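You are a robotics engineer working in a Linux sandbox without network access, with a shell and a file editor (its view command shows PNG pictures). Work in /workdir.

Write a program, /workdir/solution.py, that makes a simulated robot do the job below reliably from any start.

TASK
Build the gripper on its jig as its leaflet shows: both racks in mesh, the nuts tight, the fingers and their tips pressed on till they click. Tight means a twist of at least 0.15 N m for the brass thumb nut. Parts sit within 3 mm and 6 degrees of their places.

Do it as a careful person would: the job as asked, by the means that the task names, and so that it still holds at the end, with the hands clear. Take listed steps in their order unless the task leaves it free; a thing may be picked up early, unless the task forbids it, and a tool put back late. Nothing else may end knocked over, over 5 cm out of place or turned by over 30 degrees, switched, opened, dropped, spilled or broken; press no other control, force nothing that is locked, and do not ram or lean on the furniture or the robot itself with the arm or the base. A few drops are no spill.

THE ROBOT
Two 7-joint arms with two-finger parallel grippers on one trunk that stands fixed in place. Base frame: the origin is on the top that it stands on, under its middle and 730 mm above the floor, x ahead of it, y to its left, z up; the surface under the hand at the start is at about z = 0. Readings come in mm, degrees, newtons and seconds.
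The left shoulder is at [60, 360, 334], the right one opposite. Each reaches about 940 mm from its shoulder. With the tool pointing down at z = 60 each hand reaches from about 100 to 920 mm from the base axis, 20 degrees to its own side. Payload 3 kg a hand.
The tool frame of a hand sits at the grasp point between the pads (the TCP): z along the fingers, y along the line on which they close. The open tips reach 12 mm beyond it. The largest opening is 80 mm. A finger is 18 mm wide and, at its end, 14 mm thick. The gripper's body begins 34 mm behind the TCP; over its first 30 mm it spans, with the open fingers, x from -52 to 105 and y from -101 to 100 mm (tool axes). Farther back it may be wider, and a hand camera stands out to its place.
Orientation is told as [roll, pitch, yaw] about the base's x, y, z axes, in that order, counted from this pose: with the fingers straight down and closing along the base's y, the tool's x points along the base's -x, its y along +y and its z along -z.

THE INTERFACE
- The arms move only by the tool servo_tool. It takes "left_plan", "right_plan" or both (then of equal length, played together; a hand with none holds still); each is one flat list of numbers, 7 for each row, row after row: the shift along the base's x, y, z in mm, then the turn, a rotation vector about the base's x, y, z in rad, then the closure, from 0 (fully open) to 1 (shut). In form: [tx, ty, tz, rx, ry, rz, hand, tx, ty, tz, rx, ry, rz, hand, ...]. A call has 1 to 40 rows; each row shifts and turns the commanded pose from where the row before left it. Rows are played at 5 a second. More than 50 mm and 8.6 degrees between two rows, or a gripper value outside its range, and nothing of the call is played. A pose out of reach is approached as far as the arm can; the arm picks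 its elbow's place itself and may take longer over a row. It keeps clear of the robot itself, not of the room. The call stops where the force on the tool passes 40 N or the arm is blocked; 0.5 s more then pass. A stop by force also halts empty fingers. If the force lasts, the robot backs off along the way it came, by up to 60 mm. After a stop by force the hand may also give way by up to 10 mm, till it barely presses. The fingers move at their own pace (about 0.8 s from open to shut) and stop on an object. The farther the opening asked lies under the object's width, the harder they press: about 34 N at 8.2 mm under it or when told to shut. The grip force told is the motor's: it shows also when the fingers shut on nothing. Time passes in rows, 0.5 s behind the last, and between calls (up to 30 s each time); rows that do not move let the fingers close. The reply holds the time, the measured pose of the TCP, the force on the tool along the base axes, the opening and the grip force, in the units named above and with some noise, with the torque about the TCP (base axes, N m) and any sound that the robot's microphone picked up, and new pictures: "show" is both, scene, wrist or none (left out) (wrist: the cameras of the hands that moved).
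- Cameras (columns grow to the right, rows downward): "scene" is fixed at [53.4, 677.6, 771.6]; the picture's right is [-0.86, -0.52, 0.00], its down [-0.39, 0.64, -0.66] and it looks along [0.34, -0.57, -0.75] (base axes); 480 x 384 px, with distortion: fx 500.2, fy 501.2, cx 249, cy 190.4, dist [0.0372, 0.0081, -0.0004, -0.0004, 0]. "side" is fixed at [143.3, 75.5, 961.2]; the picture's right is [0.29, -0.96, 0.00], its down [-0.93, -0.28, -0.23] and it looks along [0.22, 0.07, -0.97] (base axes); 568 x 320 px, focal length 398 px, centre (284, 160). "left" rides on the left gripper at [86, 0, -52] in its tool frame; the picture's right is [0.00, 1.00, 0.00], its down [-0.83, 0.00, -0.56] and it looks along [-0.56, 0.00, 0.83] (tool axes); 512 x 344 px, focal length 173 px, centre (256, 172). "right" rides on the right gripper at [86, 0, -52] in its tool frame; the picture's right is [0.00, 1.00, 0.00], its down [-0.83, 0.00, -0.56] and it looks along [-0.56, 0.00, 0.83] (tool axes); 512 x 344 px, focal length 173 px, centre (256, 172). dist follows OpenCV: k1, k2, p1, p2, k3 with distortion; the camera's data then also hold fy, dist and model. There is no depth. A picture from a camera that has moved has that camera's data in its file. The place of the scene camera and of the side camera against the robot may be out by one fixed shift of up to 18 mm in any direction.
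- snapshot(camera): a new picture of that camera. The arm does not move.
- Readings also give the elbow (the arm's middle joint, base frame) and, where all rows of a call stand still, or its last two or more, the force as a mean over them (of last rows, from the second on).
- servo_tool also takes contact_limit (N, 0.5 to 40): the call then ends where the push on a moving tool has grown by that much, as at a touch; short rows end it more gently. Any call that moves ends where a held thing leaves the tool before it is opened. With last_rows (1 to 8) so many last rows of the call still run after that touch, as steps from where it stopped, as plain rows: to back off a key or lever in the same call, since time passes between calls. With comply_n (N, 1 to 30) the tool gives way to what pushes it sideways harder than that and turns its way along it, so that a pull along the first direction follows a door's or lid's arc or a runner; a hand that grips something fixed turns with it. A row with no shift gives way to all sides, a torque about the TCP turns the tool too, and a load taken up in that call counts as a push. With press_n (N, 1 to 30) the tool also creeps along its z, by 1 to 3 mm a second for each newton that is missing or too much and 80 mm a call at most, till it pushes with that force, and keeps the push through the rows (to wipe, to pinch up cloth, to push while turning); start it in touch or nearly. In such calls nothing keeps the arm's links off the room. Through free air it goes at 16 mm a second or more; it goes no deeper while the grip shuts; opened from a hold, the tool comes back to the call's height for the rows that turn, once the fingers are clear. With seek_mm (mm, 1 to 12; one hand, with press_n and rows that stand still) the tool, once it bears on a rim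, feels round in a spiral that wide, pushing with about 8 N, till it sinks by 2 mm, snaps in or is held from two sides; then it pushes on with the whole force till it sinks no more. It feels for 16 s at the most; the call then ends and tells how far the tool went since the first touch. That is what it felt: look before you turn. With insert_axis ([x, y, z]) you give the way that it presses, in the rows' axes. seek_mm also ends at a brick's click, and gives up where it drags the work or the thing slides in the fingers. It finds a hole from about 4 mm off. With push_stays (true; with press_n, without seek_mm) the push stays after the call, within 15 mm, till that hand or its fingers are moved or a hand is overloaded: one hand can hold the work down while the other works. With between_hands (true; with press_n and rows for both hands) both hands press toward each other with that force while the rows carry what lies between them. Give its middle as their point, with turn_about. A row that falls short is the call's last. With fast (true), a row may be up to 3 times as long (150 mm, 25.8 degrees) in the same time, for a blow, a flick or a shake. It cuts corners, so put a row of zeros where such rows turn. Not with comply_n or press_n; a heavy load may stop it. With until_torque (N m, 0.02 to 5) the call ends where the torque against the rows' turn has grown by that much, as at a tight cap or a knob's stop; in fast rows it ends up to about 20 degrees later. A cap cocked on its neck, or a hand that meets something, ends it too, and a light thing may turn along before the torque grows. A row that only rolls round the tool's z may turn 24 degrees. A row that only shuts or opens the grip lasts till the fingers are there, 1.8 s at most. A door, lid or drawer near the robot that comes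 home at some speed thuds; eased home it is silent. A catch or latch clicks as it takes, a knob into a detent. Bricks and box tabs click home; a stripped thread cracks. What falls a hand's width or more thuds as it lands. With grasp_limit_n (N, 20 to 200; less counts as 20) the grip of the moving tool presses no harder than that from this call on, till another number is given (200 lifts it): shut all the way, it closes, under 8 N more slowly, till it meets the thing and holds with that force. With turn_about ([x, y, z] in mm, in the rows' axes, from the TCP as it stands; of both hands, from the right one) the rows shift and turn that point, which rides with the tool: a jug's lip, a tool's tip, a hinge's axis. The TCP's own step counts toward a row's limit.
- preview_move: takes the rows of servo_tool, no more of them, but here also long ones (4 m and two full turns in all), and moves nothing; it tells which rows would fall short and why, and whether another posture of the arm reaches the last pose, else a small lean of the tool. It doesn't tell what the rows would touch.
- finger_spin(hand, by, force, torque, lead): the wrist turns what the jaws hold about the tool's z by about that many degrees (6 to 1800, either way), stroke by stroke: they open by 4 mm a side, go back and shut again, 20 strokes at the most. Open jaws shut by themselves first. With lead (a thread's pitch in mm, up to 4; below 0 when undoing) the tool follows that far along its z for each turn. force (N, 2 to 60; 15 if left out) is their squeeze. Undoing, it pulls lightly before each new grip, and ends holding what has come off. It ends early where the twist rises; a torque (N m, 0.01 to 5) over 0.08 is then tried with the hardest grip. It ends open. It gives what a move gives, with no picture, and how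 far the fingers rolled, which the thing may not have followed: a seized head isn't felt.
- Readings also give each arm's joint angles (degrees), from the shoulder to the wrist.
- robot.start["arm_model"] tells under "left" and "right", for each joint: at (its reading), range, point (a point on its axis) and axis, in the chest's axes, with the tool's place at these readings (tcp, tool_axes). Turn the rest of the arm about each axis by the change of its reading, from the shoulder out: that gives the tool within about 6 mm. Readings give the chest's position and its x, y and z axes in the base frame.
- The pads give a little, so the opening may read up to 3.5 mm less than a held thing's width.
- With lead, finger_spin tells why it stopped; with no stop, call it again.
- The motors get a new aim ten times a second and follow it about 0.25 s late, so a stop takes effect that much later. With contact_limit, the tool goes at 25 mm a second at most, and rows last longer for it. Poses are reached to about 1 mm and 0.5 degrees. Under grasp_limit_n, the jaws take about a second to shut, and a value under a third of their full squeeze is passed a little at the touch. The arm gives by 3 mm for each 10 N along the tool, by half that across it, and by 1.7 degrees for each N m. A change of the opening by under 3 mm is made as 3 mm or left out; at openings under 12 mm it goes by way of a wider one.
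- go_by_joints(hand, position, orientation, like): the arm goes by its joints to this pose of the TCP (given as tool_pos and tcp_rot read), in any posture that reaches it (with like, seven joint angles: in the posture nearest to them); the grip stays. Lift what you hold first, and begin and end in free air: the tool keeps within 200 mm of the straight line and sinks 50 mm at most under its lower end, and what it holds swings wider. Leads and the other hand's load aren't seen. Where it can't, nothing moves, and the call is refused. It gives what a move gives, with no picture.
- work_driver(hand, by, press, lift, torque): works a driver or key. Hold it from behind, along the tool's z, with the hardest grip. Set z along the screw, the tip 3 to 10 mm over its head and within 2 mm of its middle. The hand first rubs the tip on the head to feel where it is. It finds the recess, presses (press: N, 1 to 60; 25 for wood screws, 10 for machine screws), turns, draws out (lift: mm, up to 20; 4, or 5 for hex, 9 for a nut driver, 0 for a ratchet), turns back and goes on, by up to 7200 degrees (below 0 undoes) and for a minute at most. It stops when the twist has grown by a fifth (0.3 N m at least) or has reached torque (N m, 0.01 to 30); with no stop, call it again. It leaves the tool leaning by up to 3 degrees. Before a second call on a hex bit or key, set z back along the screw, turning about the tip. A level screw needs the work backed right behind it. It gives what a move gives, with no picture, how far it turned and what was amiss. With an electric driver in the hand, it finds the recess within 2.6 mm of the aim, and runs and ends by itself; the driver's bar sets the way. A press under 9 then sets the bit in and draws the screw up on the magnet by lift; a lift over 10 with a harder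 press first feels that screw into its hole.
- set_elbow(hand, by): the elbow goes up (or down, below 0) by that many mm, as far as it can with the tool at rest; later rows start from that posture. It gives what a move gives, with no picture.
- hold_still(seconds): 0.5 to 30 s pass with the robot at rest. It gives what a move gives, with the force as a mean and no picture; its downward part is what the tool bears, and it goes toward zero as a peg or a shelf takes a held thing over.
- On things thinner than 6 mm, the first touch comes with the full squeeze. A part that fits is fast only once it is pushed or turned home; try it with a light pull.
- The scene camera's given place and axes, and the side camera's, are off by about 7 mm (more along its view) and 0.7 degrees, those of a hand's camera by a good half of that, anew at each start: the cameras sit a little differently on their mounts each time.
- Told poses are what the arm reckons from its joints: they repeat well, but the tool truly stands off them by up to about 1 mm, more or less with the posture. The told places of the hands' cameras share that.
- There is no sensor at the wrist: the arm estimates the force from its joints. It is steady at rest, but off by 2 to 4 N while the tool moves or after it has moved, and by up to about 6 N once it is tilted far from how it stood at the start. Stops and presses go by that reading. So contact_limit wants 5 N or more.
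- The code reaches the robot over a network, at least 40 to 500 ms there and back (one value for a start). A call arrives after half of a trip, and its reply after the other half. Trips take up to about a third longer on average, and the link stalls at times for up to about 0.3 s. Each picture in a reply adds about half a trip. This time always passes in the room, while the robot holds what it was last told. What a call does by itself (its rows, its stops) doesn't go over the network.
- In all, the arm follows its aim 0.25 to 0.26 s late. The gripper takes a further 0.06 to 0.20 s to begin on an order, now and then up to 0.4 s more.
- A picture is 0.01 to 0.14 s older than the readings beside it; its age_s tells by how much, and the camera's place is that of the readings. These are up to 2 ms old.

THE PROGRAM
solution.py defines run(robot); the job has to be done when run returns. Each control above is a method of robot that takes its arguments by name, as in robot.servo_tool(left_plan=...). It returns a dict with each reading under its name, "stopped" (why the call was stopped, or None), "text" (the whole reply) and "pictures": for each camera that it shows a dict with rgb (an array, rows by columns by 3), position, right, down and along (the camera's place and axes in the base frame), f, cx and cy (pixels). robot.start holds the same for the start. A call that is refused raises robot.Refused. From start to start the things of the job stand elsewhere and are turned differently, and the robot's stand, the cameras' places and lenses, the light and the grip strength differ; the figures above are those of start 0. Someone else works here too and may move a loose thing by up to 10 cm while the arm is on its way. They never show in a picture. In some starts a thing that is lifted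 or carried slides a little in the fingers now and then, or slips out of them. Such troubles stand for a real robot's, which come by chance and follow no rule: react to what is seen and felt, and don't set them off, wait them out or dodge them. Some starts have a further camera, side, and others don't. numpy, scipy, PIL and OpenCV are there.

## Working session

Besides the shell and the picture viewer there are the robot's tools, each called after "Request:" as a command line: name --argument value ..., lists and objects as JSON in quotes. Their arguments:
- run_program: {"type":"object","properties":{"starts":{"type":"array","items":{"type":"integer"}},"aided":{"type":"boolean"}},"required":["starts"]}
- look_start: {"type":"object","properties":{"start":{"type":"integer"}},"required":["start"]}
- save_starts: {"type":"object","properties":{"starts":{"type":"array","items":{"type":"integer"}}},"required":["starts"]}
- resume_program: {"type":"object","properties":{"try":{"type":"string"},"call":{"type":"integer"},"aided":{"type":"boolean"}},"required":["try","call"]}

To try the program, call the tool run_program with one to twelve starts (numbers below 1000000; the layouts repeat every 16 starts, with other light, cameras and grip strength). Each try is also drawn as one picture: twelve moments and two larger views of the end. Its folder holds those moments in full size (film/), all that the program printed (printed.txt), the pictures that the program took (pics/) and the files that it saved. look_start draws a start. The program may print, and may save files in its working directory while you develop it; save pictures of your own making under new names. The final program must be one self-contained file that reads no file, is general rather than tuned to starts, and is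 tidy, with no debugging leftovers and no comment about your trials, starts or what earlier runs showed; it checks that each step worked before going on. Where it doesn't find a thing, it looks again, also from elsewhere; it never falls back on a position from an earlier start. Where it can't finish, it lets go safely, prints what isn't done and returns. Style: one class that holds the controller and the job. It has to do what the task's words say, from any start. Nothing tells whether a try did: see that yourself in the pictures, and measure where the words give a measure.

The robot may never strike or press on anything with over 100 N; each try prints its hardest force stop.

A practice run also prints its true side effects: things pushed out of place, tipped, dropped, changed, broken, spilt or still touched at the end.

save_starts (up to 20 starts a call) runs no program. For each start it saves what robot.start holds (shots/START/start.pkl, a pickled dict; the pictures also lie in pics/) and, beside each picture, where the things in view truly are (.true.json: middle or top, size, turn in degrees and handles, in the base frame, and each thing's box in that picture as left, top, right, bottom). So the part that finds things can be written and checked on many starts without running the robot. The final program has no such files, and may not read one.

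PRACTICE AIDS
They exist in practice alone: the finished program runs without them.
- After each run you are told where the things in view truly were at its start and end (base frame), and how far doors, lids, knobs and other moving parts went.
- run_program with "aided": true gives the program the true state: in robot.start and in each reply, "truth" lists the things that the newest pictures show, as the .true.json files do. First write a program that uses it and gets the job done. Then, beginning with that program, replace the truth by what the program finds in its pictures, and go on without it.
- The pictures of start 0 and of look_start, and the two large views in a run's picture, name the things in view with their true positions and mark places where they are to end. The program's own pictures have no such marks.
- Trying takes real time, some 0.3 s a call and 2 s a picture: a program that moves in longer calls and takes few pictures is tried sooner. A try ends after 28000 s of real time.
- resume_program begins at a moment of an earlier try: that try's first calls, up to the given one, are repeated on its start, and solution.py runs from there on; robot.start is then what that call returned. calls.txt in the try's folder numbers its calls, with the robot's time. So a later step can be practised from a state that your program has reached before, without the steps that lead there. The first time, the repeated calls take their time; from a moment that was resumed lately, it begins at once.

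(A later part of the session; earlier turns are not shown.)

```bash
cd /workdir/dev; cat d_arm.py d_kinds.py
```

```text
# ---------------------------------------------------------------- the arm

def make_arm(model, chest):
    axes = np.array(model['axis'], float)
    limits = np.radians(model['range'])
    return SimpleNamespace(at=np.radians(model['at']), low=limits[:, 0], high=limits[:, 1], axes=unit(axes),
                           points=np.array(model['point']) + chest,
                           tool=pose(np.array(model['tcp']) + chest, np.array(model['tool_axes']).T))


def forward(arm, joints):
    """For rows of joint angles: a point on each joint's axis, the axes, and the tool's pose."""
    chain = np.tile(np.eye(4), (len(joints), 1, 1))
    points, axes = np.zeros((2, len(joints), 7, 3))
    for i, (point, axis) in enumerate(zip(arm.points, arm.axes)):
        points[:, i], axes[:, i] = chain[:, :3, :3] @ point + chain[:, :3, 3], chain[:, :3, :3] @ axis
        angle = (joints[:, i] - arm.at[i])[:, None, None]
        cross = np.cross(np.eye(3), axis)
        link = np.tile(np.eye(4), (len(joints), 1, 1))
        link[:, :3, :3] += np.sin(angle) * cross + (1 - np.cos(angle)) * (cross @ cross)
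        link[:, :3, 3] = point - link[:, :3, :3] @ point
        chain = chain @ link
    return points, axes, chain @ arm.tool


def solve(arm, goals, joints, rounds=25):
    """Joint angles near the given ones that reach the goals, and whether they do."""
    joints, margin = np.array(joints, float), np.radians(4)
    for _ in range(rounds + 1):
        points, axes, tools = forward(arm, joints)
        twist = Rotation.from_matrix(goals[:, :3, :3] @ tools[:, :3, :3].transpose(0, 2, 1)).as_rotvec()
        error = np.c_[(goals[:, :3, 3] - tools[:, :3, 3]) / 300, twist]
        size = np.linalg.norm(error, axis=1, keepdims=True)
        if size.max() < 1e-3:
            break
        jacobian = np.concatenate([np.cross(axes, tools[:, None, :3, 3] - points) / 300, axes], axis=2)
        solver = jacobian @ np.linalg.inv(jacobian.transpose(0, 2, 1) @ jacobian + 2e-3 * np.eye(6))
        relax = -0.15 * joints * [0, 0, 1, 0, 0.3, 0, 0] * np.minimum(size * 10, 1)
        error = error * np.minimum(1, 0.5 / (size + 1e-9)) - np.einsum('nij,ni->nj', jacobian, relax)
        joints = np.clip(joints + relax + np.einsum('nij,nj->ni', solver, error), arm.low + margin, arm.high - margin)
    return joints, size[:, 0] < 0.01


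def postures(arm, goals):
    """The plain elbow-up posture for each goal, and whether it reaches it."""
    wrist = goals[:, :3, 3] - 200 * goals[:, :3, 2] - arm.points[0]
    joints = np.tile(np.radians([0, 15, 0, 120, 0, 45, 0]), (len(goals), 1))
    bearing, (x, y, z) = np.arctan2(wrist[:, 1], wrist[:, 0]), goals[:, :3, 2].T
    ahead, aside = x * np.cos(bearing) + y * np.sin(bearing), y * np.cos(bearing) - x * np.sin(bearing)
    joints[:, [0, 4]] = np.c_[bearing, np.arctan2(aside, np.maximum(-0.7 * (ahead + z), 0.15))] * np.sign(arm.axes[0, 2])
    _, axes, tools = forward(arm, joints)
    twist = Rotation.from_matrix(goals[:, :3, :3] @ tools[:, :3, :3].transpose(0, 2, 1)).as_quat()
    middle = (arm.low[6] + arm.high[6]) / 2
    spin = 2 * np.arctan2(np.sum(twist[:, :3] * axes[:, 6], axis=1), twist[:, 3])
    joints[:, 6] = np.clip((spin - middle + np.pi) % (2 * np.pi) - np.pi + middle, arm.low[6], arm.high[6])
    return solve(arm, goals, joints, 40)


def line(a, b, step=40.0, degrees=8.0):
    """Evenly spaced poses from a (left out) to b."""
    change = difference(a, b)
    count = int(max(np.linalg.norm(change[:3]) / step, np.degrees(np.linalg.norm(change[3:])) / degrees) - 1e-6) + 1
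    return [nudged(a, change * (i + 1) / count) for i in range(count)]


def raised(p, height):
    return shift(0, 0, height) @ p


def plan_rows(start, path, closure):
    return [float(x) for a, b in zip([start] + path, path) for x in (*difference(a, b), closure)]


def box_surface(low, high, spacing):
    """Points all over the faces of a box."""
    axes = [np.linspace(a, b, int((b - a) / spacing + 0.999) + 1) for a, b in zip(low, high)]
    points = np.stack(np.meshgrid(*axes), axis=-1).reshape(-1, 3)
    return points[(np.isclose(points, low) | np.isclose(points, high)).any(1)]


@lru_cache(maxsize=None)
def hand_points(opening):
    """Points on the two fingers and on the rest of the hand, in tool axes."""
    finger = np.concatenate([box_surface(*corners, 5) for corners in FINGER_BOXES]) + [0, opening / 2, 0]
    return np.concatenate([finger, finger * [1, -1, 1]] + [box_surface(*corners, 5 if i == 0 else 8) for i, corners in enumerate(HAND_BOXES)])


# ---------------------------------------------------------------- the bench as a map of heights

def draw(heights, b, p, margin=0.0):
    """Raises the map to the top of the body, grown by the margin."""
    for planes, corners in b.pieces:
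        corners = apply(p, corners)[:, :2]
        (i0, j0), (i1, j1) = (np.clip((end - MAP_CORNER) // CELL + more, 0, heights.shape).astype(int)
                              for end, more in ((corners.min(0) - 2 * margin, 0), (corners.max(0) + 2 * margin, 1)))
        normals = planes[:, :3] @ p[:3, :3].T
        normals[np.abs(normals[:, 2]) < 1e-6, 2] = 1e-6
        spots = MAP_CORNER + CELL * (np.moveaxis(np.mgrid[i0:i1, j0:j1], 0, -1) + 0.5)
        level = (margin - planes[:, 3] + normals @ p[:3, 3] - spots @ normals[:, :2].T) / normals[:, 2]
        top, bottom = level[..., normals[:, 2] > 0].min(-1), level[..., normals[:, 2] < 0].max(-1)
        heights[i0:i1, j0:j1] = np.maximum(heights[i0:i1, j0:j1], np.where(top >= bottom, top, 0))


def rolled(heights):
    """How high the middle of a ball as thick as the wrist has to keep over the map."""
    across = np.hypot(*np.mgrid[-7:8, -7:8]) * 5 * CELL
    ball = np.sqrt(np.maximum(WRIST_RADIUS ** 2 - across ** 2, 0))
    coarse = grey_dilation(widened(heights, 8)[2::5, 2::5], footprint=across < WRIST_RADIUS, structure=ball)
    return np.kron(coarse, np.ones((5, 5), np.float32))


@lru_cache(maxsize=None)
def trunk_maps():
    heights = np.zeros(MAP_SIZE, np.float32)
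    draw(heights, TRUNK, np.eye(4), 3)
    return heights, rolled(heights)


def make_relief(heights):
    """The map with the robot's trunk, as it is and widened, and for the wrist without the trunk, which the arm avoids."""
    bare = np.maximum(heights, trunk_maps()[0])
    return SimpleNamespace(bare=bare, tight=widened(bare, 4), wide=widened(bare, 10), wrist=rolled(heights))


def headroom(heights, points):
    cells = np.clip((points[..., :2] - MAP_CORNER) * (1 / CELL), 0, np.array(heights.shape) - 1).astype(np.int32)
    return points[..., 2] - heights[cells[..., 0], cells[..., 1]]


def clearance(heights, tools, points):
    """For each tool pose, how high the points that ride with it keep over the map."""
    return np.concatenate([headroom(heights, points @ some[:, :3, :3].transpose(0, 2, 1) + some[:, None, :3, 3]).min(1)
                           for some in np.array_split(tools, len(tools) // 200 + 1)])


def wrist_clearance(heights, arm, joints):
    points, axes, tools = forward(arm, joints)
    axes *= np.sign(arm.axes[0, 2])
    middle, aside = points[:, 5], 75 * axes[:, 5]
    balls = [tools[:, :3, 3] - depth * tools[:, :3, 2] for depth in (150, 215)] + [middle, middle + aside]
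    balls += [middle - back * axes[:, 4] + share * aside for back, share in ((70, 0.9), (140, 0.6), (210, 0.2), (290, 0))]
    return headroom(heights, np.stack(balls, axis=1)).min(1)


def strain(joints):
    """How awkward each posture is: 0 when easy, 1 or more when the arm may not get there."""
    _, shoulder, swing, elbow, _, wrist, spin = np.degrees(joints).T
    return np.max([0 * elbow, (elbow - 150) / 19, (55 - elbow) / 30, (20 - wrist) / 42, (wrist - 120) / 50,
                   (np.abs(spin + 45) - 130) / 27, (np.abs(swing) - 30) / 50, (shoulder - 75) / 20], axis=0)


def upper_hull(values):
    """The lowest row of values, bent only downward, that lies nowhere under the given ones."""
    count = len(values)
    corners = np.r_[np.c_[np.arange(count), values], [[0, values.min() - 1], [count - 1, values.min() - 1]]]
    kept = np.union1d(ConvexHull(corners).vertices, [0, count - 1])
    kept = kept[kept < count]
    return np.interp(np.arange(count), kept, values[kept])


def crowding(relief, tools, opening, floor):
    """For each tool pose: 0 with plenty of room round the hand, more with little, inf if it would touch anything."""
    points, result = hand_points(opening), np.full(len(tools), np.inf)
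    some = np.flatnonzero((tools[:, 2, 2] < -0.15) & (np.abs(tools[:, 2, 1]) < 0.3))
    some = some[(tools[some, 2, :3] @ points.T).min(1) + tools[some, 2, 3] > floor + 1.4]
    for sparse in (points[::23], points):
        some = some[clearance(relief.bare, tools[some], sparse) > 0.3]
    result[some] = sum(0.7 * (clearance(heights, tools[some], points[::3]) < 0.3) for heights in (relief.tight, relief.wide))
    return result


def awkwardness(arm, relief, tools, lift):
    """For each tool pose: how hard the arm finds it, there and `lift` mm higher; inf if it can't get there."""
    if not len(tools):
        return np.zeros(0)
    joints, reached = postures(arm, tools)
    above, also = solve(arm, raised(tools, lift), joints, 8)
    worst, room = np.maximum(strain(joints), strain(above)), wrist_clearance(relief.wrist, arm, joints)
    costs = 1.5 * worst ** 2 + ramp(room, 25, 0) + 1.2 * (wrist_clearance(trunk_maps()[1], arm, joints) < 0)
    return np.where(reached & also & (worst < 1) & (room > 0), costs, np.inf)


def lean_of(tools):
    return np.degrees(np.arccos(np.clip(-tools[..., 2, 2], -1, 1)))


# ---------------------------------------------------------------- how each part lies, is gripped and is fitted

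def resting(b, down):
    """The pose in which the body lies on the bench on its side that faces `down`."""
    planes = ConvexHull(b.hull).equations
    nearness = (planes[:, :3] @ unit(down)) / -(planes[:, :3] @ b.middle + planes[:, 3])
    p = pose(rotation=Rotation.align_vectors([-EZ], [planes[nearness.argmax(), :3]])[0].as_matrix())
    return raised(p, -apply(p, b.hull)[:, 2].min())


def make_grips(b, sites):
    """Tool poses in the body's axes that pinch it at the sites (point, closing axis, width, demerit) and touch no more."""
    tools, widths, costs = [], [], []
    for point, axis, width, demerit in sites:
        along = EX if axis[2] else -EZ
        base = pose(point, np.array([np.cross(axis, along), axis, along]).T)
        points = hand_points(round(width + 2))
        room = np.where(points[:, 2] < -30, 2.0, 0.3)
        for angle, (x, z), flip in product(np.arange(0, 360, 7.5), ((0, 0), (0, 4.5), (0, 9), (5.5, 9), (-5.5, 9)), (0, 180)):
            tool = base @ turn(EY, angle) @ turn(EZ, flip) @ shift(-x, 0, -z)
            local = apply(tool, points)
            near = np.all((local > b.hull.min(0) - 2) & (local < b.hull.max(0) + 2), axis=1)
            if np.all(depth_outside(b, local[near]) > room[near]):
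                tools.append(tool), widths.append(width), costs.append(demerit + (abs(x) * 2 + z) / 30)
    return SimpleNamespace(tools=np.array(tools), widths=np.array(widths), costs=np.array(costs))


def make_kind(name, b, colour, folds, downs, sites, entry, play=(0.5, 0.5, 0.1, 0.1, 0.1, 0.5), lean=23, press=0,
              coloured=None, shell=None):
    """A kind of part. It looks the same after 1/folds of a turn. It is fitted over `entry` mm by a tool that leans
    by `lean` degrees at most, is pressed home with `press` newtons, and then has that play (mm, degrees)."""
    grips = make_grips(b, sites)
    grips.final = lean_of(grips.tools) < lean
    return SimpleNamespace(name=name, body=b, colour=colour, folds=folds, entry=entry, press=press, coloured=coloured,
                           play=np.r_[play[:5], play[5] if folds <= 2 else 0.01],
                           twins=np.array([turn(EZ, 360 * i / folds) for i in range(folds)]),
                           rests=np.array([resting(shell or b, down) for down in downs]), grips=grips)


def make_steps():
    """The leaflet's steps: the part's name, its kind, the part that it sits on, and its place on that part."""
    motor = make_kind('motor', MOTOR, 'brass', 24, [-EZ, EX], [((0, 0, 34), EY, 24.9, 0), ((0, 0, 18), EY, 24, 0.5)], 6,
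                      coloured=body([rod(0, 0, 12.45, 24.8, 39.3)]))
    housing = make_kind('housing', HOUSING, 'red', 2, [-EZ, EX, EY],
                        [((0, 0, z), EX, 46.6, 0) for z in (17.5, 28)] + [((0, 0, 17.5), EZ, 35, 0.5)], 64.5)
    guide = make_kind('guide', GUIDE, 'dark', 2, [-EZ, EZ, EY],
                      [((x, 0, 8), EY, 47, abs(x) / 60) for x in (-45, -22, 22, 45)] + [((0, 33, 8), EX, 15.5, 2)], 29.5)
    pinion = make_kind('pinion', PINION, 'brass', 10, [-EZ, EX, EZ],
                       [((0, 0, 19), apply(turn(EZ, a), EY), 14.1, 0) for a in (0, 18)], 17.5)
    rack = make_kind('rack', RACK, 'cream', 1, [-EZ, -EY, EY],
                     [((-20.35, -1.4, 24), EX, 12.1, 0), ((-20.35, -1.4, 24), EY, 8.15, 1)], 23.6, (2, 0.3, 0.1, 1, 0.1, 0.2))
    cover = make_kind('cover', COVER, 'grey', 2, [-EZ, EZ],
                      [((x, 0, 5), EY, 46.9, abs(x) / 60) for x in (-45, -22, 22, 45)] + [((0, 35, 5), EX, 18, 2)], 21.7)
    nut = make_kind('nut', NUT, 'brass', 24, [-EZ, EX, EZ], [((0, 0, 12), EY, 19.7, 0), ((0, 0, 8), EY, 19.7, 0.2)],
                    9.5, lean=1)
    nut.grips.final &= np.abs(nut.grips.tools[:, 0, 3]) < 1
    finger = make_kind('finger', FINGER, 'dark', 1, [EX, -EZ, -EX, -EY, EY],
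                       [((-4.55, -15, z), EY, 18.1, 0) for z in (31, 38, 45)] + [((-4.55, -15, z), EX, 8, 1) for z in (31, 45)]
                       + [((-4, -8.7, 8), EY, 32.2, 0.6)],
                       13, (2, 0.7, 0.2, 2, 0.7, 0.7), lean=8, press=28)
    tip = make_kind('tip', TIP, 'orange', 2, [EX, EY, EZ, -EZ],
                    [((0, 0, 13), EY, 24.5, 0), ((0, 0, 13), EX, 14, 0.5), ((0, 0, 11), EZ, 22, 0.8)],
                    17, (2, 1.5, 0.3, 2, 0.7, 0.7), lean=8, press=28,
                    shell=body([box(-7.5, 7.5, -12.5, 12.5, 0, 22)]))
    tip.grips.final |= (lean_of(tip.grips.tools) < 61) & (tip.grips.tools[:, 2, 0] > 0) & (tip.grips.widths > 24)
    on_post, on_blade = shift(-20.35, -1.375, 18.7) @ turn(EZ, 180), shift(-4.55, -15, 44.3)
    return [('motor', motor, 'jig', shift(0, 0, 20)), ('housing', housing, 'jig', shift(0, 0, 26)),
            ('guide', guide, 'jig', shift(0, 0, 61)), ('pinion', pinion, 'motor', shift(0, 0, 45)),
            ('first rack', rack, 'guide', shift(-15.7, -13.6, 4)),
            ('second rack', rack, 'guide', turn(EZ, 180) @ shift(-15.7, -13.6, 4)),
            ('cover', cover, 'jig', shift(0, 0, 75)),
            ('first nut', nut, 'jig', shift(0, 33, 81)), ('second nut', nut, 'jig', shift(0, -33, 81)),
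            ('first finger', finger, 'first rack', on_post), ('second finger', finger, 'second rack', on_post),
            ('first tip', tip, 'first finger', on_blade), ('second tip', tip, 'second finger', on_blade)]


def usable_grips(kind):
    """The ways in which a kind of part can lie, and for each which grips keep the hand off the bench."""
    rests = np.array([rest @ twin for rest in kind.rests for twin in (kind.twins[:1] if rest[2, 2] ** 2 > 0.99 else kind.twins)])
    tools = rests[:, None] @ kind.grips.tools
    lowest = (tools[..., 2, :3] @ hand_points(30).T).min(-1) + tools[..., 2, 3]
    return rests, (lowest > 1.4) & (tools[..., 2, 2] < -0.15) & (np.abs(tools[..., 2, 1]) < 0.1)


def likely_poses(volume, kind, rests, most):
    """The best few (score, pose) for a part of the kind in each of the rests."""
    for rest in rests:
        span = 360 / kind.folds if rest[2, 2] ** 2 > 0.99 else 360
        for score, place in search(volume, make_template(kind.body, rest, kind.coloured), kind.colour, span, most):
            yield score, place @ rest


def fit_seated(part, goal, views, hiders, heights=(0,)):
    """Fits a part that sits near the goal, within its play, at the best of the heights over it."""
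    play = part.kind.play
    starts = [goal @ shift(x, 0, z) for x in ((0, -2.5, 2.5, -5, 5) if play[0] > 1 else (0,)) for z in heights]
    fits = [fit_pose(part.body.alone, p, views, stiffness(play, goal[:3, :3]), (3, 2, 1.5, 1.5), hiders, 0.15) for p in starts]
    return max(fits, key=lambda fit: fit[1] - 0.01 * np.linalg.norm(fit[0][:3, 3] - goal[:3, 3]))


def fit_lying(kind, start, views, windows, hiders=(), sway=0.3):
    """Fits a part that lies on the bench. Its tilt is kept, unless it fits clearly better when propped on something."""
    spin = 0.01 if kind.folds > 2 and start[2, 2] ** 2 > 0.99 else 7
    p, agreed = fit_pose(kind.body.alone, start, views, stiffness([4, 4, 0.7, 0.05, 0.05, spin]), windows, hiders, sway)
    if 0.3 < agreed < 0.75:
        propped, better = fit_pose(kind.body.alone, p, views, stiffness([4, 4, 3, 6, 6, spin]), (4, *windows), hiders, sway)
        if better > max(agreed + 0.13, 0.65):
            return propped, better
    return p, agreed


def cheapest(costs, most):
    """The indices of the lowest few finite costs."""
    order = np.argsort(costs, axis=None, kind='stable')[:most]
    return [np.unravel_index(i, costs.shape) for i in order if costs.flat[i] < np.inf]
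```

```bash
cd /workdir/dev; cat e_motion.py
```

```text
# ---------------------------------------------------------------- the controller and the job

PARKED = {'left': shift(330, 640, 380) @ turn(EZ, 30) @ DOWN, 'right': shift(350, -520, 380) @ turn(EZ, -30) @ DOWN}
SURVEY = [(430, 520, 0, 25), (430, 320, 0, 25), (430, 120, 0, 25), (430, -80, 0, 25),
          (200, -110, 0, 34), (220, 100, 0, 34), (250, 300, 0, 34), (220, 500, 20, 34)]
UNSEEN = body([box(0, 900, -800, 900, 0, 70), box(545, 900, -800, 900, 0, 140), box(600, 900, -800, 900, 0, 265)], 2000)
GAP, RELEASE = 9, 7
TIGHT, STROKE = 0.15, 274


class Trouble(Exception):
    """A step didn't work."""


class GripperBuilder:
    """Builds the gripper on its jig, part by part."""

    def __init__(self, robot):
        self.robot, self.reading = robot, robot.start
        chest = np.array(robot.start['chest position'], float)
        self.arms = {hand: make_arm(robot.start['arm_model'][hand], chest) for hand in SIDES}
        self.lens = inverse(self.tool('left')) @ told_place(robot.start['pictures']['left'])
        self.hand, self.aim, self.closure = 'left', self.tool('left'), 0.0
        self.mounts, self.jig_as_seen, self.remarks = {}, {}, []
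        self.steps = make_steps()
        self.loose = [SimpleNamespace(kind=kind, body=kind.body, pose=None, studied=False, doubts=0,
                                      demerits=np.zeros((2, 1, len(kind.grips.tools)))) for _, kind, _, _ in self.steps]
        self.built, self.held, self.lost_at, self.clicked, self.searches = {}, None, None, False, 0
        self.ground, self.mat = np.zeros(MAP_SIZE, np.float32), np.zeros(MAP_SIZE, bool)
        draw(self.ground, UNSEEN, np.eye(4), 4)

    # ------------------------------------------------------------ readings and plain moves

    def tool(self, hand=None):
        hand = hand or self.hand
        turned = Rotation.from_euler('xyz', self.reading[hand + '_tcp_rot'], degrees=True).as_matrix()
        return pose(self.reading[hand + '_tool_pos'], turned) @ DOWN

    def opening(self):
        return self.reading[self.hand + '_gripper_width']

    def play(self, path, rest=0, **options):
        """Plays the poses as rows, then `rest` still ones. Returns why the arm stopped early, or None."""
        path = list(path) + [path[-1] if len(path) else self.aim] * rest
        for i in range(0, len(path), 40):
            rows = plan_rows(self.aim, path[i:i + 40], self.closure)
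            self.reading = self.robot.servo_tool(**{self.hand + '_plan': rows}, **options)
            self.aim = self.tool() if self.reading['stopped'] or 'press_n' in options else path[i:i + 40][-1]
            self.clicked |= 'snap' in self.reading['text'] or 'click' in self.reading['text']
            if self.held and self.opening() < self.held.opening - 4:
                part, self.held = self.held.part, None
                self.lose(part, self.aim[:3, 3])
                raise Trouble('the %s slipped out of the fingers' % part.kind.name)
            if self.reading['stopped']:
                return self.reading['stopped']
        return None

    def lose(self, part, point):
        """Notes that a part has to be looked for, and round which point of the bench."""
        part.pose, part.doubts, self.lost_at = None, part.doubts + 1, point * [1, 1, 0]

    def move(self, goal, step=20):
        if self.play(line(self.aim, goal, step, step / 5), 2):
            raise Trouble('the arm was stopped on its way')

    def settle(self, goal):
        """Brings the tool's reading onto the goal by aiming past it."""
        for _ in range(4):
            error = difference(self.tool(), goal)
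            if np.linalg.norm(error[:2]) < 0.25 and np.degrees(np.linalg.norm(error[3:])) < 0.3:
                return
            self.move(nudged(self.aim, error), 10)

    def lower(self, depth, step=1.5, limit=6):
        """Goes straight down. Tells whether something was touched."""
        return depth > 0 and bool(self.play(line(self.aim, raised(self.aim, -depth), step), contact_limit=limit))

    def set_opening(self, width):
        self.closure = float(np.clip(1 - width / 80, 0, 1))
        self.play([], 2)

    def in_reach(self, path):
        path = path[::-1][::len(path) // 40 + 1][::-1]
        try:
            reply = self.robot.preview_move(**{self.hand + '_plan': plan_rows(self.aim, path, self.closure)})
        except self.robot.Refused:
            return False
        return 'fall short' not in reply['text']

    def things(self, *without):
        """All that stands on the bench, as (body, pose)."""
        return [(t.body, t.pose) for t in [*self.built.values(), *self.loose]
                if t.pose is not None and all(t is not other for other in without)]

    def heights(self, *without):
        heights = self.ground.copy()
        for b, p in self.things(*without):
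            draw(heights, b, p, 1)
        return heights

    def with_margin(self, heights):
        """An empty hand keeps over the height of the parts everywhere, since someone may have moved one."""
        return heights if self.held else np.maximum(heights, 55)

    def riders(self):
        """Points on the hand and on what it holds, in tool axes."""
        points = hand_points(round(max(self.opening(), 0 if self.held else 80 * (1 - self.closure))))
        if not self.held:
            return points
        b = self.held.part.body
        return np.r_[points, apply(self.held.pose, np.r_[b.points, b.hull])]

    def routes(self, goal):
        """Ways to the goal, as their corners: up, across at a height that clears the bench, and down."""
        arm, start, points = self.arms[self.hand], self.aim, self.riders()
        relief = make_relief(self.with_margin(self.heights()))
        now, (end,) = np.radians(self.reading[self.hand + '_joint angles']), postures(arm, goal[None])[0]
        count = int(max(np.abs(end - now).max() / 0.1, np.linalg.norm(goal[:3, 3] - start[:3, 3]) / 12)) + 2
        shares = np.linspace(0, 1, count)[:, None]
        seeds = now + shares * (end - now)
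        arc = forward(arm, seeds)[2]
        first, last = difference(arc[0], start), difference(arc[-1], goal)
        arc = np.array([nudged(p, (1 - s) * first + s * last) for p, s in zip(arc, shares)])
        chord = start[:3, 3] + shares * (goal[:3, 3] - start[:3, 3])
        for bow, bulge in ((0, 0), (1, 0), (1, 70), (0, 150)):
            swing = arc.copy()
            swing[:, :2, 3] = chord[:, :2] + bow * (arc[:, :2, 3] - chord[:, :2])
            swing[:, 0, 3] += bulge * 4 * shares[:, 0] * (1 - shares[:, 0])
            swing[:, 2, 3] = chord[:, 2]
            joints, reached = solve(arm, swing, seeds, 12)
            room = np.minimum(clearance(relief.wide, swing, points) - (24 if self.held else 14),
                              wrist_clearance(relief.wrist, arm, joints) - 10)
            swing[:, 2, 3] = upper_hull(chord[:, 2] - np.minimum(room, 0))
            joints, reached = solve(arm, swing, joints, 12)
            if reached[1:].all() and swing[:, 2, 3].max() < 480 and joints[:, 3].max() < max(np.radians(170), now[3] + 0.02):
                yield [swing[0], *swing[::-1][:-1:3][::-1], goal]

    def travel(self, goal, onward=()):
        """Goes to the goal clear of all on the bench, if it and the poses onward are in reach. Tells whether it went."""
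        for corners in self.routes(goal):
            if self.in_reach([*corners, *onward]):
                steps = [(20, 6)] + [(40, 8)] * (len(corners) - 2) + [(15, 4)]
                if self.play([p for a, b, step in zip([self.aim] + corners, corners, steps) for p in line(a, b, *step)], 2):
                    raise Trouble('the arm was stopped on its way')
                return True
        return False

    def use(self, hand):
        """Parks the hand at work if it is another, and makes sure that the new one's camera is known."""
        if hand != self.hand:
            self.park()
            self.hand, self.aim, self.closure = hand, self.tool(hand), 0.0
        if hand not in self.mounts and self.built:
            self.calibrate()

    def park(self):
        if not self.travel(PARKED[self.hand]):
            raise Trouble('no way to park the %s arm' % self.hand)

    # ------------------------------------------------------------ looking

    def look(self):
        picture = self.robot.snapshot(camera=self.hand)['pictures'][self.hand]
        view = make_view(picture, self.mounts.get(self.hand, np.eye(4)), self.tool(), self.opening())
        if self.held:
            view.hiders.append((self.held.part.body, view.tool @ self.held.pose))
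        return view

    def vantages(self, hand, relief, point, bearing, slant, distance):
        """Tool poses, best first, from which the camera sees the point at about that bearing, slant and distance."""
        tools, costs = [], []
        for yaw, lean, farther, off in product(range(0, 360, 20), (-20, 0, 20, 40), (0, 45, 100), (0, -25, 25)):
            ray = apply(turn(EZ, bearing + off) @ turn(EY, slant), -EZ)
            turned = turn(EZ, bearing + yaw) @ turn(EY, lean) @ DOWN
            right, down, along = ray @ (turned @ self.lens)[:3, :3]
            if abs(right) < 0.8 * along and -0.7 * along < down < (0.4 - abs(right)) * along:
                tools.append(pose(point - (distance + farther) * ray - apply(turned, self.lens[:3, 3]), turned[:3, :3]))
                costs.append(farther / 60 + abs(off) / 50 + abs(lean) / 60 + abs(right) + 0.5 * max(-down - 0.2, 0))
        tools = np.array(tools)
        costs = np.array(costs) + crowding(relief, raised(tools, -15), 80, 15) * 2
        tools, costs = tools[costs < np.inf], costs[costs < np.inf]
        costs += awkwardness(self.arms[hand], relief, tools, 0)
        return [tools[i] for i in np.argsort(costs)[:4] if costs[i] < np.inf]

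    def look_at(self, point, wishes):
        """Pictures of the point from each (bearing, slant, distance) that the arm can get to, one by one."""
        relief = make_relief(self.heights())
        self.closure = 0.0
        for wish in wishes:
            if any(self.travel(tool) for tool in self.vantages(self.hand, relief, point, *wish)):
                yield self.look()

    def assembly(self):
        return [(t.body, inverse(self.built['jig'].pose) @ t.pose) for t in self.built.values()]

    def move_assembly(self, jig):
        change = jig @ np.linalg.inv(self.built['jig'].pose)
        for thing in self.built.values():
            thing.pose = change @ thing.pose

    def calibrate(self):
        """Finds how the camera truly sits on the hand, from pictures of the jig taken all round it."""
        jig = self.built['jig'].pose
        wishes = [(180, 10, 210), (250, 40, 170), (310, 25, 150), (180, 45, 150), (110, 40, 170), (50, 25, 150)]
        views = list(self.look_at(apply(jig, (0, 0, 40)), wishes))
        fits = [fit_mount(self.assembly(), jig, views, shift(0, 0, z)) for z in (0, -10, 10) if len(views) > 2]
        jig, mount, agreed = max(fits, key=lambda fit: fit[2], default=(None, None, 0))
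        if agreed < 0.4:
            raise Trouble("the %s hand's pictures don't show the jig as expected" % self.hand)
        self.mounts[self.hand], self.jig_as_seen[self.hand] = mount, jig
        self.move_assembly(jig)

    def sweep(self, offset, height):
        """Pictures of the whole bench from above."""
        views = []
        self.closure = 0.95
        for x, y, yaw, lean in SURVEY:
            turned = turn(EZ, yaw) @ turn(EY, lean) @ DOWN
            eye = np.array([x + offset[0], y + offset[1], height])
            if self.travel(pose(eye - apply(turned, self.lens[:3, 3]), turned[:3, :3])):
                views.append(self.look())
        return views

    def survey(self):
        """Finds the jig, the leaflet's stand and the parts, and maps the bench."""
        self.hand, self.aim = 'right', self.tool('right')
        self.use('left')
        views = []
        for offset, height in (((0, 0), 280), ((-30, 70), 330)):
            views += self.sweep(offset, height)
            if not self.built:
                self.find_jig(views)
            if self.built:
                self.use('left')
                for view in views:
                    view.camera = view.told @ self.mounts['left']
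                volume = self.bench_volume(views)
                self.find_parts(volume, views)
                if all(part.pose is not None for part in self.loose):
                    break
        if not self.built:
            raise Trouble("the jig wasn't found")
        self.map_bench(volume, views)

    def find_jig(self, views):
        places = search(make_volume(views, (150, -300), (600, 600)), make_template(JIG, np.eye(4)), 'any', 180, 3)
        fits = [(score, *fit_pose(JIG.alone, p, views, stiffness([8, 8, 1, 0.3, 0.3, 5]), sway=2)) for score, p in places]
        score, p, _ = max(fits, key=lambda fit: fit[0] + fit[2], default=(0, None, 0))
        if score > 0.7:
            self.built['jig'] = SimpleNamespace(body=JIG, pose=p)

    def bench_volume(self, views):
        x, y = self.built['jig'].pose[:2, 3]
        return make_volume(views, (0, max(y - 450, -780)), (x + 230, min(y + 370, 940)))

    def find_parts(self, volume, views, fallen=False):
        """Gives a place to the loose parts that have none, where the pictures show one of their kind."""
        found, jig = [], self.built['jig'].pose[:3, 3]
        for kind in {part.kind.name: part.kind for part in self.loose if part.pose is None}.values():
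            rests = list(kind.rests if fallen else kind.rests[:1])
            for score, p in likely_poses(volume, kind, rests + [raised(rests[0], BLOCK_HEIGHT)] * (kind.name == 'cover'), 5):
                p, agreed = fit_lying(kind, p, views, (2.5, 2, 1.5), sway=1)
                if agreed > 0.4 and score + agreed > 1.05 and p[1, 3] > jig[1] - 345:
                    found.append((score + agreed, kind, p))
        for _, kind, p in sorted(found, key=lambda one: -one[0]):
            part = next((part for part in self.loose if part.kind is kind and part.pose is None), None)
            points = apply(p, kind.body.points)
            if part and all(np.mean(depth_outside(b, apply(inverse(q), points)) < 3) < 0.3 for b, q in self.things()):
                part.pose, part.studied = p, False

    def map_bench(self, volume, views):
        """Replaces the cautious first map by what was seen. The neighbour's side is left well alone."""
        stand = find_leaflet(volume, views)
        if stand is None:
            raise Trouble("the leaflet's stand wasn't found")
        self.ground[:] = 0
        draw(self.ground, LEAFLET, stand, 1.5)
        beside = shift(*self.built['jig'].pose[:2, 3], 0)
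        draw(self.ground, NEIGHBOUR, beside)
        first = np.round((volume.corner - MAP_CORNER) / CELL).astype(int)
        piece = tuple(slice(i, i + n) for i, n in zip(first, volume.spots.shape))
        known = make_relief(self.heights()).bare[piece]
        self.ground[piece] = np.maximum(self.ground[piece], strange_heights(volume, known))
        self.mat[piece] = ((volume.filled[0] < 0.5) | (widened(known, 8) > 0)) & (volume.spots[..., 1] > beside[1, 3] - 280)

    def find_again(self):
        """Looks for the parts without a place: round where one was lost, else all over the bench, and then from near."""
        point, self.lost_at = self.lost_at, None
        missing = [part for part in self.loose if part.pose is None]
        if point is not None:
            views = list(self.look_at(point, [(180, 5, 260), (270, 30, 250), (90, 30, 250), (180, 35, 230)]))
            self.find_parts(self.bench_volume(views), views, fallen=True)
        if any(part.pose is None for part in missing):
            self.use('left')
            self.searches += 1
            views = self.sweep(apply(turn(EZ, 130 * self.searches), (0, 40, 0)), 260 + 35 * (self.searches % 3))
            self.find_parts(self.bench_volume(views), views, fallen=True)
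        for part in missing:
            if part.pose is not None:
                self.tell_rest(part)

    def tell_rest(self, part):
        """Tells from near on which side a part has come to lie."""
        middle, kind, hiders = apply(part.pose, part.body.middle), part.kind, self.things(part)
        views = list(self.look_at(middle, [(180, 45, 140), (270, 45, 140), (90, 45, 140), (0, 10, 140)]))
        if len(views) > 1:
            volume, starts = make_volume(views, middle[:2] - 90, middle[:2] + 90), [part.pose]
            starts += [p for _, p in likely_poses(volume, kind, kind.rests, 3)
                       if np.linalg.norm(apply(p, part.body.middle)[:2] - middle[:2]) < 20]
            part.pose, _ = max((fit_lying(kind, p, views, (5, 3, 2, 1.5), hiders) for p in starts), key=lambda fit: fit[1])
```

```bash
cd /workdir/dev; sed -n 1,250p f_job.py
```

```text
    # ------------------------------------------------------------ planning

    def efforts(self, grips, places, chosen, gap, relief, floor=0):
        """What it costs to hold a part at the places by the chosen grips, as an array [hand, place, grip]."""
        tools = (places[:, None] @ grips.tools[chosen]).reshape(-1, 4, 4)
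        openings = np.tile(np.round(grips.widths[chosen] + gap), len(places))
        costs = np.tile(grips.costs[chosen], len(places)) / 2 + (lean_of(tools) / 60) ** 2
        for opening in np.unique(openings):
            costs[openings == opening] += crowding(relief, tools[openings == opening], int(opening), floor)
        result = np.full((2, len(places), len(chosen)), np.inf)
        for row, (hand, side) in zip(result, SIDES.items()):
            across = -side * tools[:, 1, 3]
            own = np.where(across < 480, costs + 3 * ramp(across, 300, 480), np.inf)
            own[own < np.inf] += awkwardness(self.arms[hand], relief, tools[own < np.inf], 50)
            row[:, chosen] = own.reshape(len(places), -1)
        return result

    def takes(self, part, relief, chosen=None):
        """What it costs to take the part where it lies, as an array [hand, twin, grip]."""
        kind, floor = part.kind, part.pose[2, 3] * (part.pose[2, 2] > 0.99)
        chosen = np.ones_like(kind.grips.final) if chosen is None else chosen
        change = np.array([0.7 * (hand != self.hand) for hand in SIDES])[:, None, None]
        return self.efforts(kind.grips, part.pose @ kind.twins, chosen, GAP, relief, floor) + change + part.demerits

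    def places(self):
        """Where each part is to end, by its step's name."""
        places = {'jig': self.built['jig'].pose}
        for name, _, seat, offset in self.steps:
            places[name] = places[seat] @ offset
        return places

    def finished(self, heights, count=None):
        """The map with the first `count` steps' parts drawn in at their places."""
        for name, kind, _, _ in self.steps[:count]:
            draw(heights, kind.body, self.places()[name], 1)
        return heights

    def free_places(self, part, rests):
        """Poses in which the part could be set down in the rests, at roomy spots of the mat that lie well apart."""
        room = CELL * cv2.distanceTransform(np.uint8(self.mat & (make_relief(self.heights(part)).bare == 0)), cv2.DIST_L2, 3)
        spots = MAP_CORNER + CELL * (np.moveaxis(np.indices(MAP_SIZE), 0, -1) + 0.5)
        away = np.linalg.norm(spots - self.built['jig'].pose[:2, 3] + [80, 0], axis=2)
        merit = np.where(room > part.body.radius + 10, np.minimum(room, 90) - away / 8, -np.inf)
        found = []
        while len(found) < 7 and merit.max() > -np.inf:
            found.append(spots[np.unravel_index(merit.argmax(), MAP_SIZE)])
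            merit[np.linalg.norm(spots - found[-1], axis=2) < 80] = -np.inf
        return np.array([shift(*spot, 0) @ turn(EZ, a) @ shift(*-apply(rest, part.body.middle)[:2], 0) @ rest
                         for spot in found for a in range(0, 360, 30) for rest in rests]).reshape(-1, 4, 4)

    def plans(self, part, goal):
        """Ways to take the part, best first: straight to its goal, or else to a spot where a better grip is possible."""
        kind, grips, relief = part.kind, part.kind.grips, make_relief(self.heights(part))
        fitting = self.efforts(grips, goal @ kind.twins, grips.final, RELEASE, relief)
        onward = fitting.min(1, keepdims=True)
        for hand, twin, grip in cheapest(self.takes(part, relief, np.isfinite(onward).any((0, 1))) + onward, 5):
            twins = kind.twins[[i for i, in cheapest(fitting[hand, :, grip], 3)]]
            yield SimpleNamespace(hand=hand, twin=kind.twins[twin], grip=grip, twins=twins, spots=[])
        taking, (_, holds) = self.takes(part, relief), usable_grips(kind)
        for _ in range(3):
            yield from self.detours(part, taking, onward, relief)
            fit_for = (holds & np.isfinite(onward).any((0, 1))).any(1)
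            onward = np.where(holds[fit_for].any(0), 0, np.inf)[None, None]

    def detours(self, part, taking, onward, relief):
        """Plans that set the part down elsewhere, judged also by the grips that could follow there."""
        kind, grips = part.kind, part.kind.grips
        rests, holds = usable_grips(kind)
        wanted, first = np.isfinite(onward).any((0, 1)), taking.min(1, keepdims=True)
        shared = holds & np.isfinite(first).any((0, 1)) & (holds & wanted).any(1, keepdims=True)
        places = self.free_places(part, rests[shared.any(1)][:3])
        if not len(places):
            return
        chosen = np.isin(np.arange(len(wanted)), cheapest(np.where(shared.any(0), first.min((0, 1)), np.inf), 24))
        setting = first + self.efforts(grips, places, chosen, RELEASE, relief)
        total, twins = np.full_like(setting, np.inf), kind.twins[::kind.folds // 6 or 1]
        for count, (i,) in enumerate(cheapest(setting.min((0, 2)), 120)):
            then = (self.efforts(grips, places[i] @ twins, wanted, GAP, relief) + onward).min((1, 2))
            total[:, i] = setting[:, i] + np.minimum(then, then[::-1] + 0.7)[:, None]
            if count > 22 and np.isfinite(total).any((0, 2)).sum() > 8:
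                break
        for hand, grip in cheapest(total.min(1), 4):
            yield SimpleNamespace(hand=hand, twin=kind.twins[taking[hand, :, grip].argmin()], grip=grip, twins=[],
                                  spots=[places[i] for i, in cheapest(total[hand, :, grip], 6)])

    def places_for_held(self):
        """Places where the hand could set down what it holds, best first, and last of all where that came from."""
        part, relief = self.held.part, make_relief(self.heights())
        grip = SimpleNamespace(tools=inverse(self.held.pose)[None], widths=np.array([self.held.width]), costs=np.zeros(1))
        places = self.free_places(part, usable_grips(part.kind)[0])
        if len(places):
            costs = self.efforts(grip, places, np.ones(1, bool), RELEASE, relief)[list(SIDES).index(self.hand), :, 0]
            yield from (places[i] for i, in cheapest(costs, 8))
        yield self.held.source

    # ------------------------------------------------------------ taking and setting down

    def approach(self, tool, height):
        """Goes to `height` over the tool pose by way of a second viewpoint. Returns both pictures, or None."""
        wide, low = make_relief(self.with_margin(self.heights())).wide, raised(tool, height)
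        for x, y in ((-50, 20), (0, 50), (0, -50), (0, 0)):
            aside = shift(*(tool[:2, :2] @ (x, y)), 35) @ low
            aside = raised(aside, max(0, 14 - clearance(wide, aside[None], self.riders())[0]))
            if aside[2, 3] < low[2, 3] + (120 if x or y else 300) and self.travel(aside, [low, tool]):
                views = [self.look()]
                self.check_loose(views[0], tool[:3, 3])
                return views + [self.look()] if self.travel(low) else None
        return None

    def check_loose(self, view, point):
        """Notes the loose parts near the point that are no longer where they were. An empty hand stops for that."""
        for part in self.loose:
            if part.pose is not None and np.linalg.norm(part.pose[:2, 3] - point[:2]) < 200:
                hiders = self.things(part) + [(TRUNK, np.eye(4))]
                shown = len(visible_edges(part.body, part.pose, view, hiders + [(part.body, part.pose)])[0])
                pull = stiffness([2, 2, 1, 1, 1, 4])
                if shown > 0.35 * len(part.body.points) and fit_pose(part.body.alone, part.pose, [view], pull, (4, 3, 2), hiders)[1] < 0.3:
                    self.lose(part, part.pose[:3, 3])
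                    if not self.held:
                        raise Trouble('a %s is not where it was' % part.kind.name)

    def refit(self, part, views):
        """Fits a loose part's pose anew. Raises Trouble if it isn't there."""
        part.pose, agreed = fit_lying(part.kind, part.pose, views, (6, 4, 3, 2, 1.5, 1.5), self.things(part))
        if agreed < max(0.45 - 0.06 * part.doubts, 0.3):
            self.lose(part, part.pose[:3, 3])
            raise Trouble('a %s is not where it was' % part.kind.name)

    def study(self, part):
        """Looks closely at what the survey can't tell: how a pinion's teeth stand, which way a tip's socket faces."""
        if part.studied or part.kind.name not in ('pinion', 'tip'):
            return
        middle, relief = apply(part.pose, part.body.middle), make_relief(self.heights())
        hands = [hand for hand in (self.hand, *SIDES) if self.vantages(hand, relief, middle, 0, 0, 130)]
        self.use(hands[0] if hands else self.hand)
        views = list(self.look_at(middle, [(0, 0, 130)])) or list(self.look_at(middle, [(0, 20, 170), (180, 20, 170)]))
        if not views:
            raise Trouble("the %s can't be seen from near" % part.kind.name)
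        if part.kind.name == 'pinion':
            self.refit(part, views)
            part.pose = part.pose @ turn(EZ, tooth_turn(views, part.pose))
        else:
            self.find_socket(part, middle, views)
        part.studied = True

    def find_socket(self, part, middle, views):
        """Turns a tip's pose so that its socket is on the side that looks hollow."""
        about, hiders = shift(*part.body.middle), self.things(part)
        guesses = [part.pose @ about @ turn(EX, a) @ inverse(about) for a in (0, 90, 180, 270)]
        floor = apply(part.pose, part.body.hull)[:, 2].min()
        guesses = [raised(p, floor - apply(p, part.body.hull)[:, 2].min()) for p in guesses]
        fits = sorted((fit_lying(part.kind, p, views, (5, 3, 2, 1.5), hiders) for p in guesses), key=lambda fit: -fit[1])
        if fits[0][1] < max(0.45 - 0.06 * part.doubts, 0.3):
            self.lose(part, middle)
            raise Trouble('a tip is not where it was')
        doubts = []
        for p, agreed in fits:
            wishes = [(np.degrees(np.arctan2(-p[1, 2], -p[0, 2])), 48 if p[2, 2] > -0.5 else 5, 120)] * int(p[2, 2] < 0.5)
            shades = [face_shade(view, fit_lying(part.kind, p, [view], (3, 2, 1.5), hiders)[0], hiders)
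                      for view in self.look_at(middle, wishes)]
            doubts.append(next((shade for shade in shades if shade), 0.75 + fits[0][1] - agreed))
            if doubts[-1] < 0.62:
                break
        part.pose = fits[int(np.argmin(doubts))][0]

    def take(self, part, plan):
        """Grips the part and lifts it. False if the arm can't get there. A like grip counts as worse from now on."""
        grips = part.kind.grips
        grip, width = grips.tools[plan.grip], grips.widths[plan.grip]
        part.demerits[plan.hand] += 0.6 * ramp(np.sum(grips.tools[:, :3, :3] * grip[:3, :3], axis=(1, 2)), 2.85, 3)
        self.use(list(SIDES)[plan.hand])
        self.closure = 1 - (width + GAP) / 80
        views = self.approach(part.pose @ plan.twin @ grip, 30)
        if not views:
            return False
        self.refit(part, views)
        tool = part.pose @ plan.twin @ grip
        if np.linalg.norm(difference(raised(tool, 30), self.tool()) * [1, 1, 1, 40, 40, 40]) > 16:
            raise Trouble('the %s lies otherwise than thought' % part.kind.name)
        self.move(raised(tool, 30))
        self.settle(raised(tool, 30))
        if self.lower(24, 4, 8) or self.lower(self.tool()[2, 3] - tool[2, 3]):
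            self.move(raised(self.aim, 1.5))
            if self.tool()[2, 3] > tool[2, 3] + 4:
                raise Trouble('the fingers met something over the %s' % part.kind.name)
        slip = difference(np.eye(4), inverse(self.tool()) @ tool) * [1, 0, 1, 0, 1, 0]
        self.set_opening(0)
        if not -4.5 < self.opening() - width < 2.5:
            self.set_opening(width + GAP)
            raise Trouble("the %s wasn't gripped well" % part.kind.name)
        self.held = SimpleNamespace(part=part, pose=nudged(np.eye(4), slip) @ inverse(grip), width=width,
                                    opening=self.opening(), source=part.pose @ plan.twin, down=-tool[2, :3])
        part.pose = None
        self.move(raised(self.aim, 15), 5)
        return True

    def refit_held(self, view):
        """Fits the held part's pose in the hand anew. Raises Trouble if it has slid between the pads."""
        held, to_tool = self.held, inverse(view.tool)
        riding = SimpleNamespace(**{**vars(view), 'camera': to_tool @ view.camera,
                                    'hiders': [(b, to_tool @ p) for b, p in view.hiders[:-1]]})
        group = [(held.part.body, held.pose)]
        ray = unit((apply(held.pose, held.part.body.middle) - riding.camera[:3, 3]) * [1, 0, 1])
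        pull = stiffness([0.6, 0.3, 0.1, 0.15, 0.15, 0.4], np.array([np.cross(EY, ray), EY, ray]).T)
        slides = [shift(*far * unit(down * [1, 0, 1])) for down in (held.down, -view.tool[2, :3]) for far in range(4, 22)]
        slide = max(slides, key=lambda p: agreement([edge_equations(group, p, riding, 1.5)]))
        (change, agreed), (slide, better) = (fit_pose(group, p, [riding], pull, (3, 2, 1.5, 1.5), sway=0.02)
                                             for p in (np.eye(4), slide))
        slid = better > max(agreed + 0.08, 0.35)
        held.pose = (slide if slid else change) @ held.pose
        if slid or agreed < 0.3:
            raise Trouble('the %s has slid in the fingers' % held.part.kind.name)

    def release(self):
        """Lets go of the held part where it is, and lifts the hand off it."""
        held, self.held = self.held, None
        held.part.pose = self.tool() @ held.pose
        self.set_opening(held.width + RELEASE)
        self.move(raised(self.aim, 30), 10)

    def set_down(self, spots=()):
        """Sets the held part down on the bench, at one of the spots if the arm gets there."""
        part = self.held.part
        for place in chain(spots, self.places_for_held()):
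            tool = place @ inverse(self.held.pose)
            if self.travel(raised(tool, 22), [tool]):
                if self.lower(16, 2.5) or self.lower(10, 1.2, 5):
                    self.move(raised(self.aim, 0.5))
                self.release()
                part.pose = shift(*(part.pose - place)[:2, 3], 0) @ place
                return
        raise Trouble('no place to set the %s down' % part.kind.name)

    def move_aside(self, part):
        """Takes a part to a spot where it is out of the way, and within reach to the end. Tells whether it did."""
        self.study(part)
        taking = self.takes(part, make_relief(self.heights(part)))
        for plan in self.detours(part, taking, np.zeros_like(part.demerits), make_relief(self.finished(self.heights(part)))):
            if self.take(part, plan):
                self.set_down(plan.spots)
                return True
        return False

    def hemmed_in(self):
        """The loose parts that no hand could take once the assembly has grown to where they are wanted."""
        for part in self.loose:
            count = max(i for i, step in enumerate(self.steps) if step[1] is part.kind)
            if part.pose is not None and np.linalg.norm(part.pose[:2, 3] - self.built['jig'].pose[:2, 3]) < 200:
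                if self.takes(part, make_relief(self.finished(self.heights(part), count))).min() == np.inf:
```

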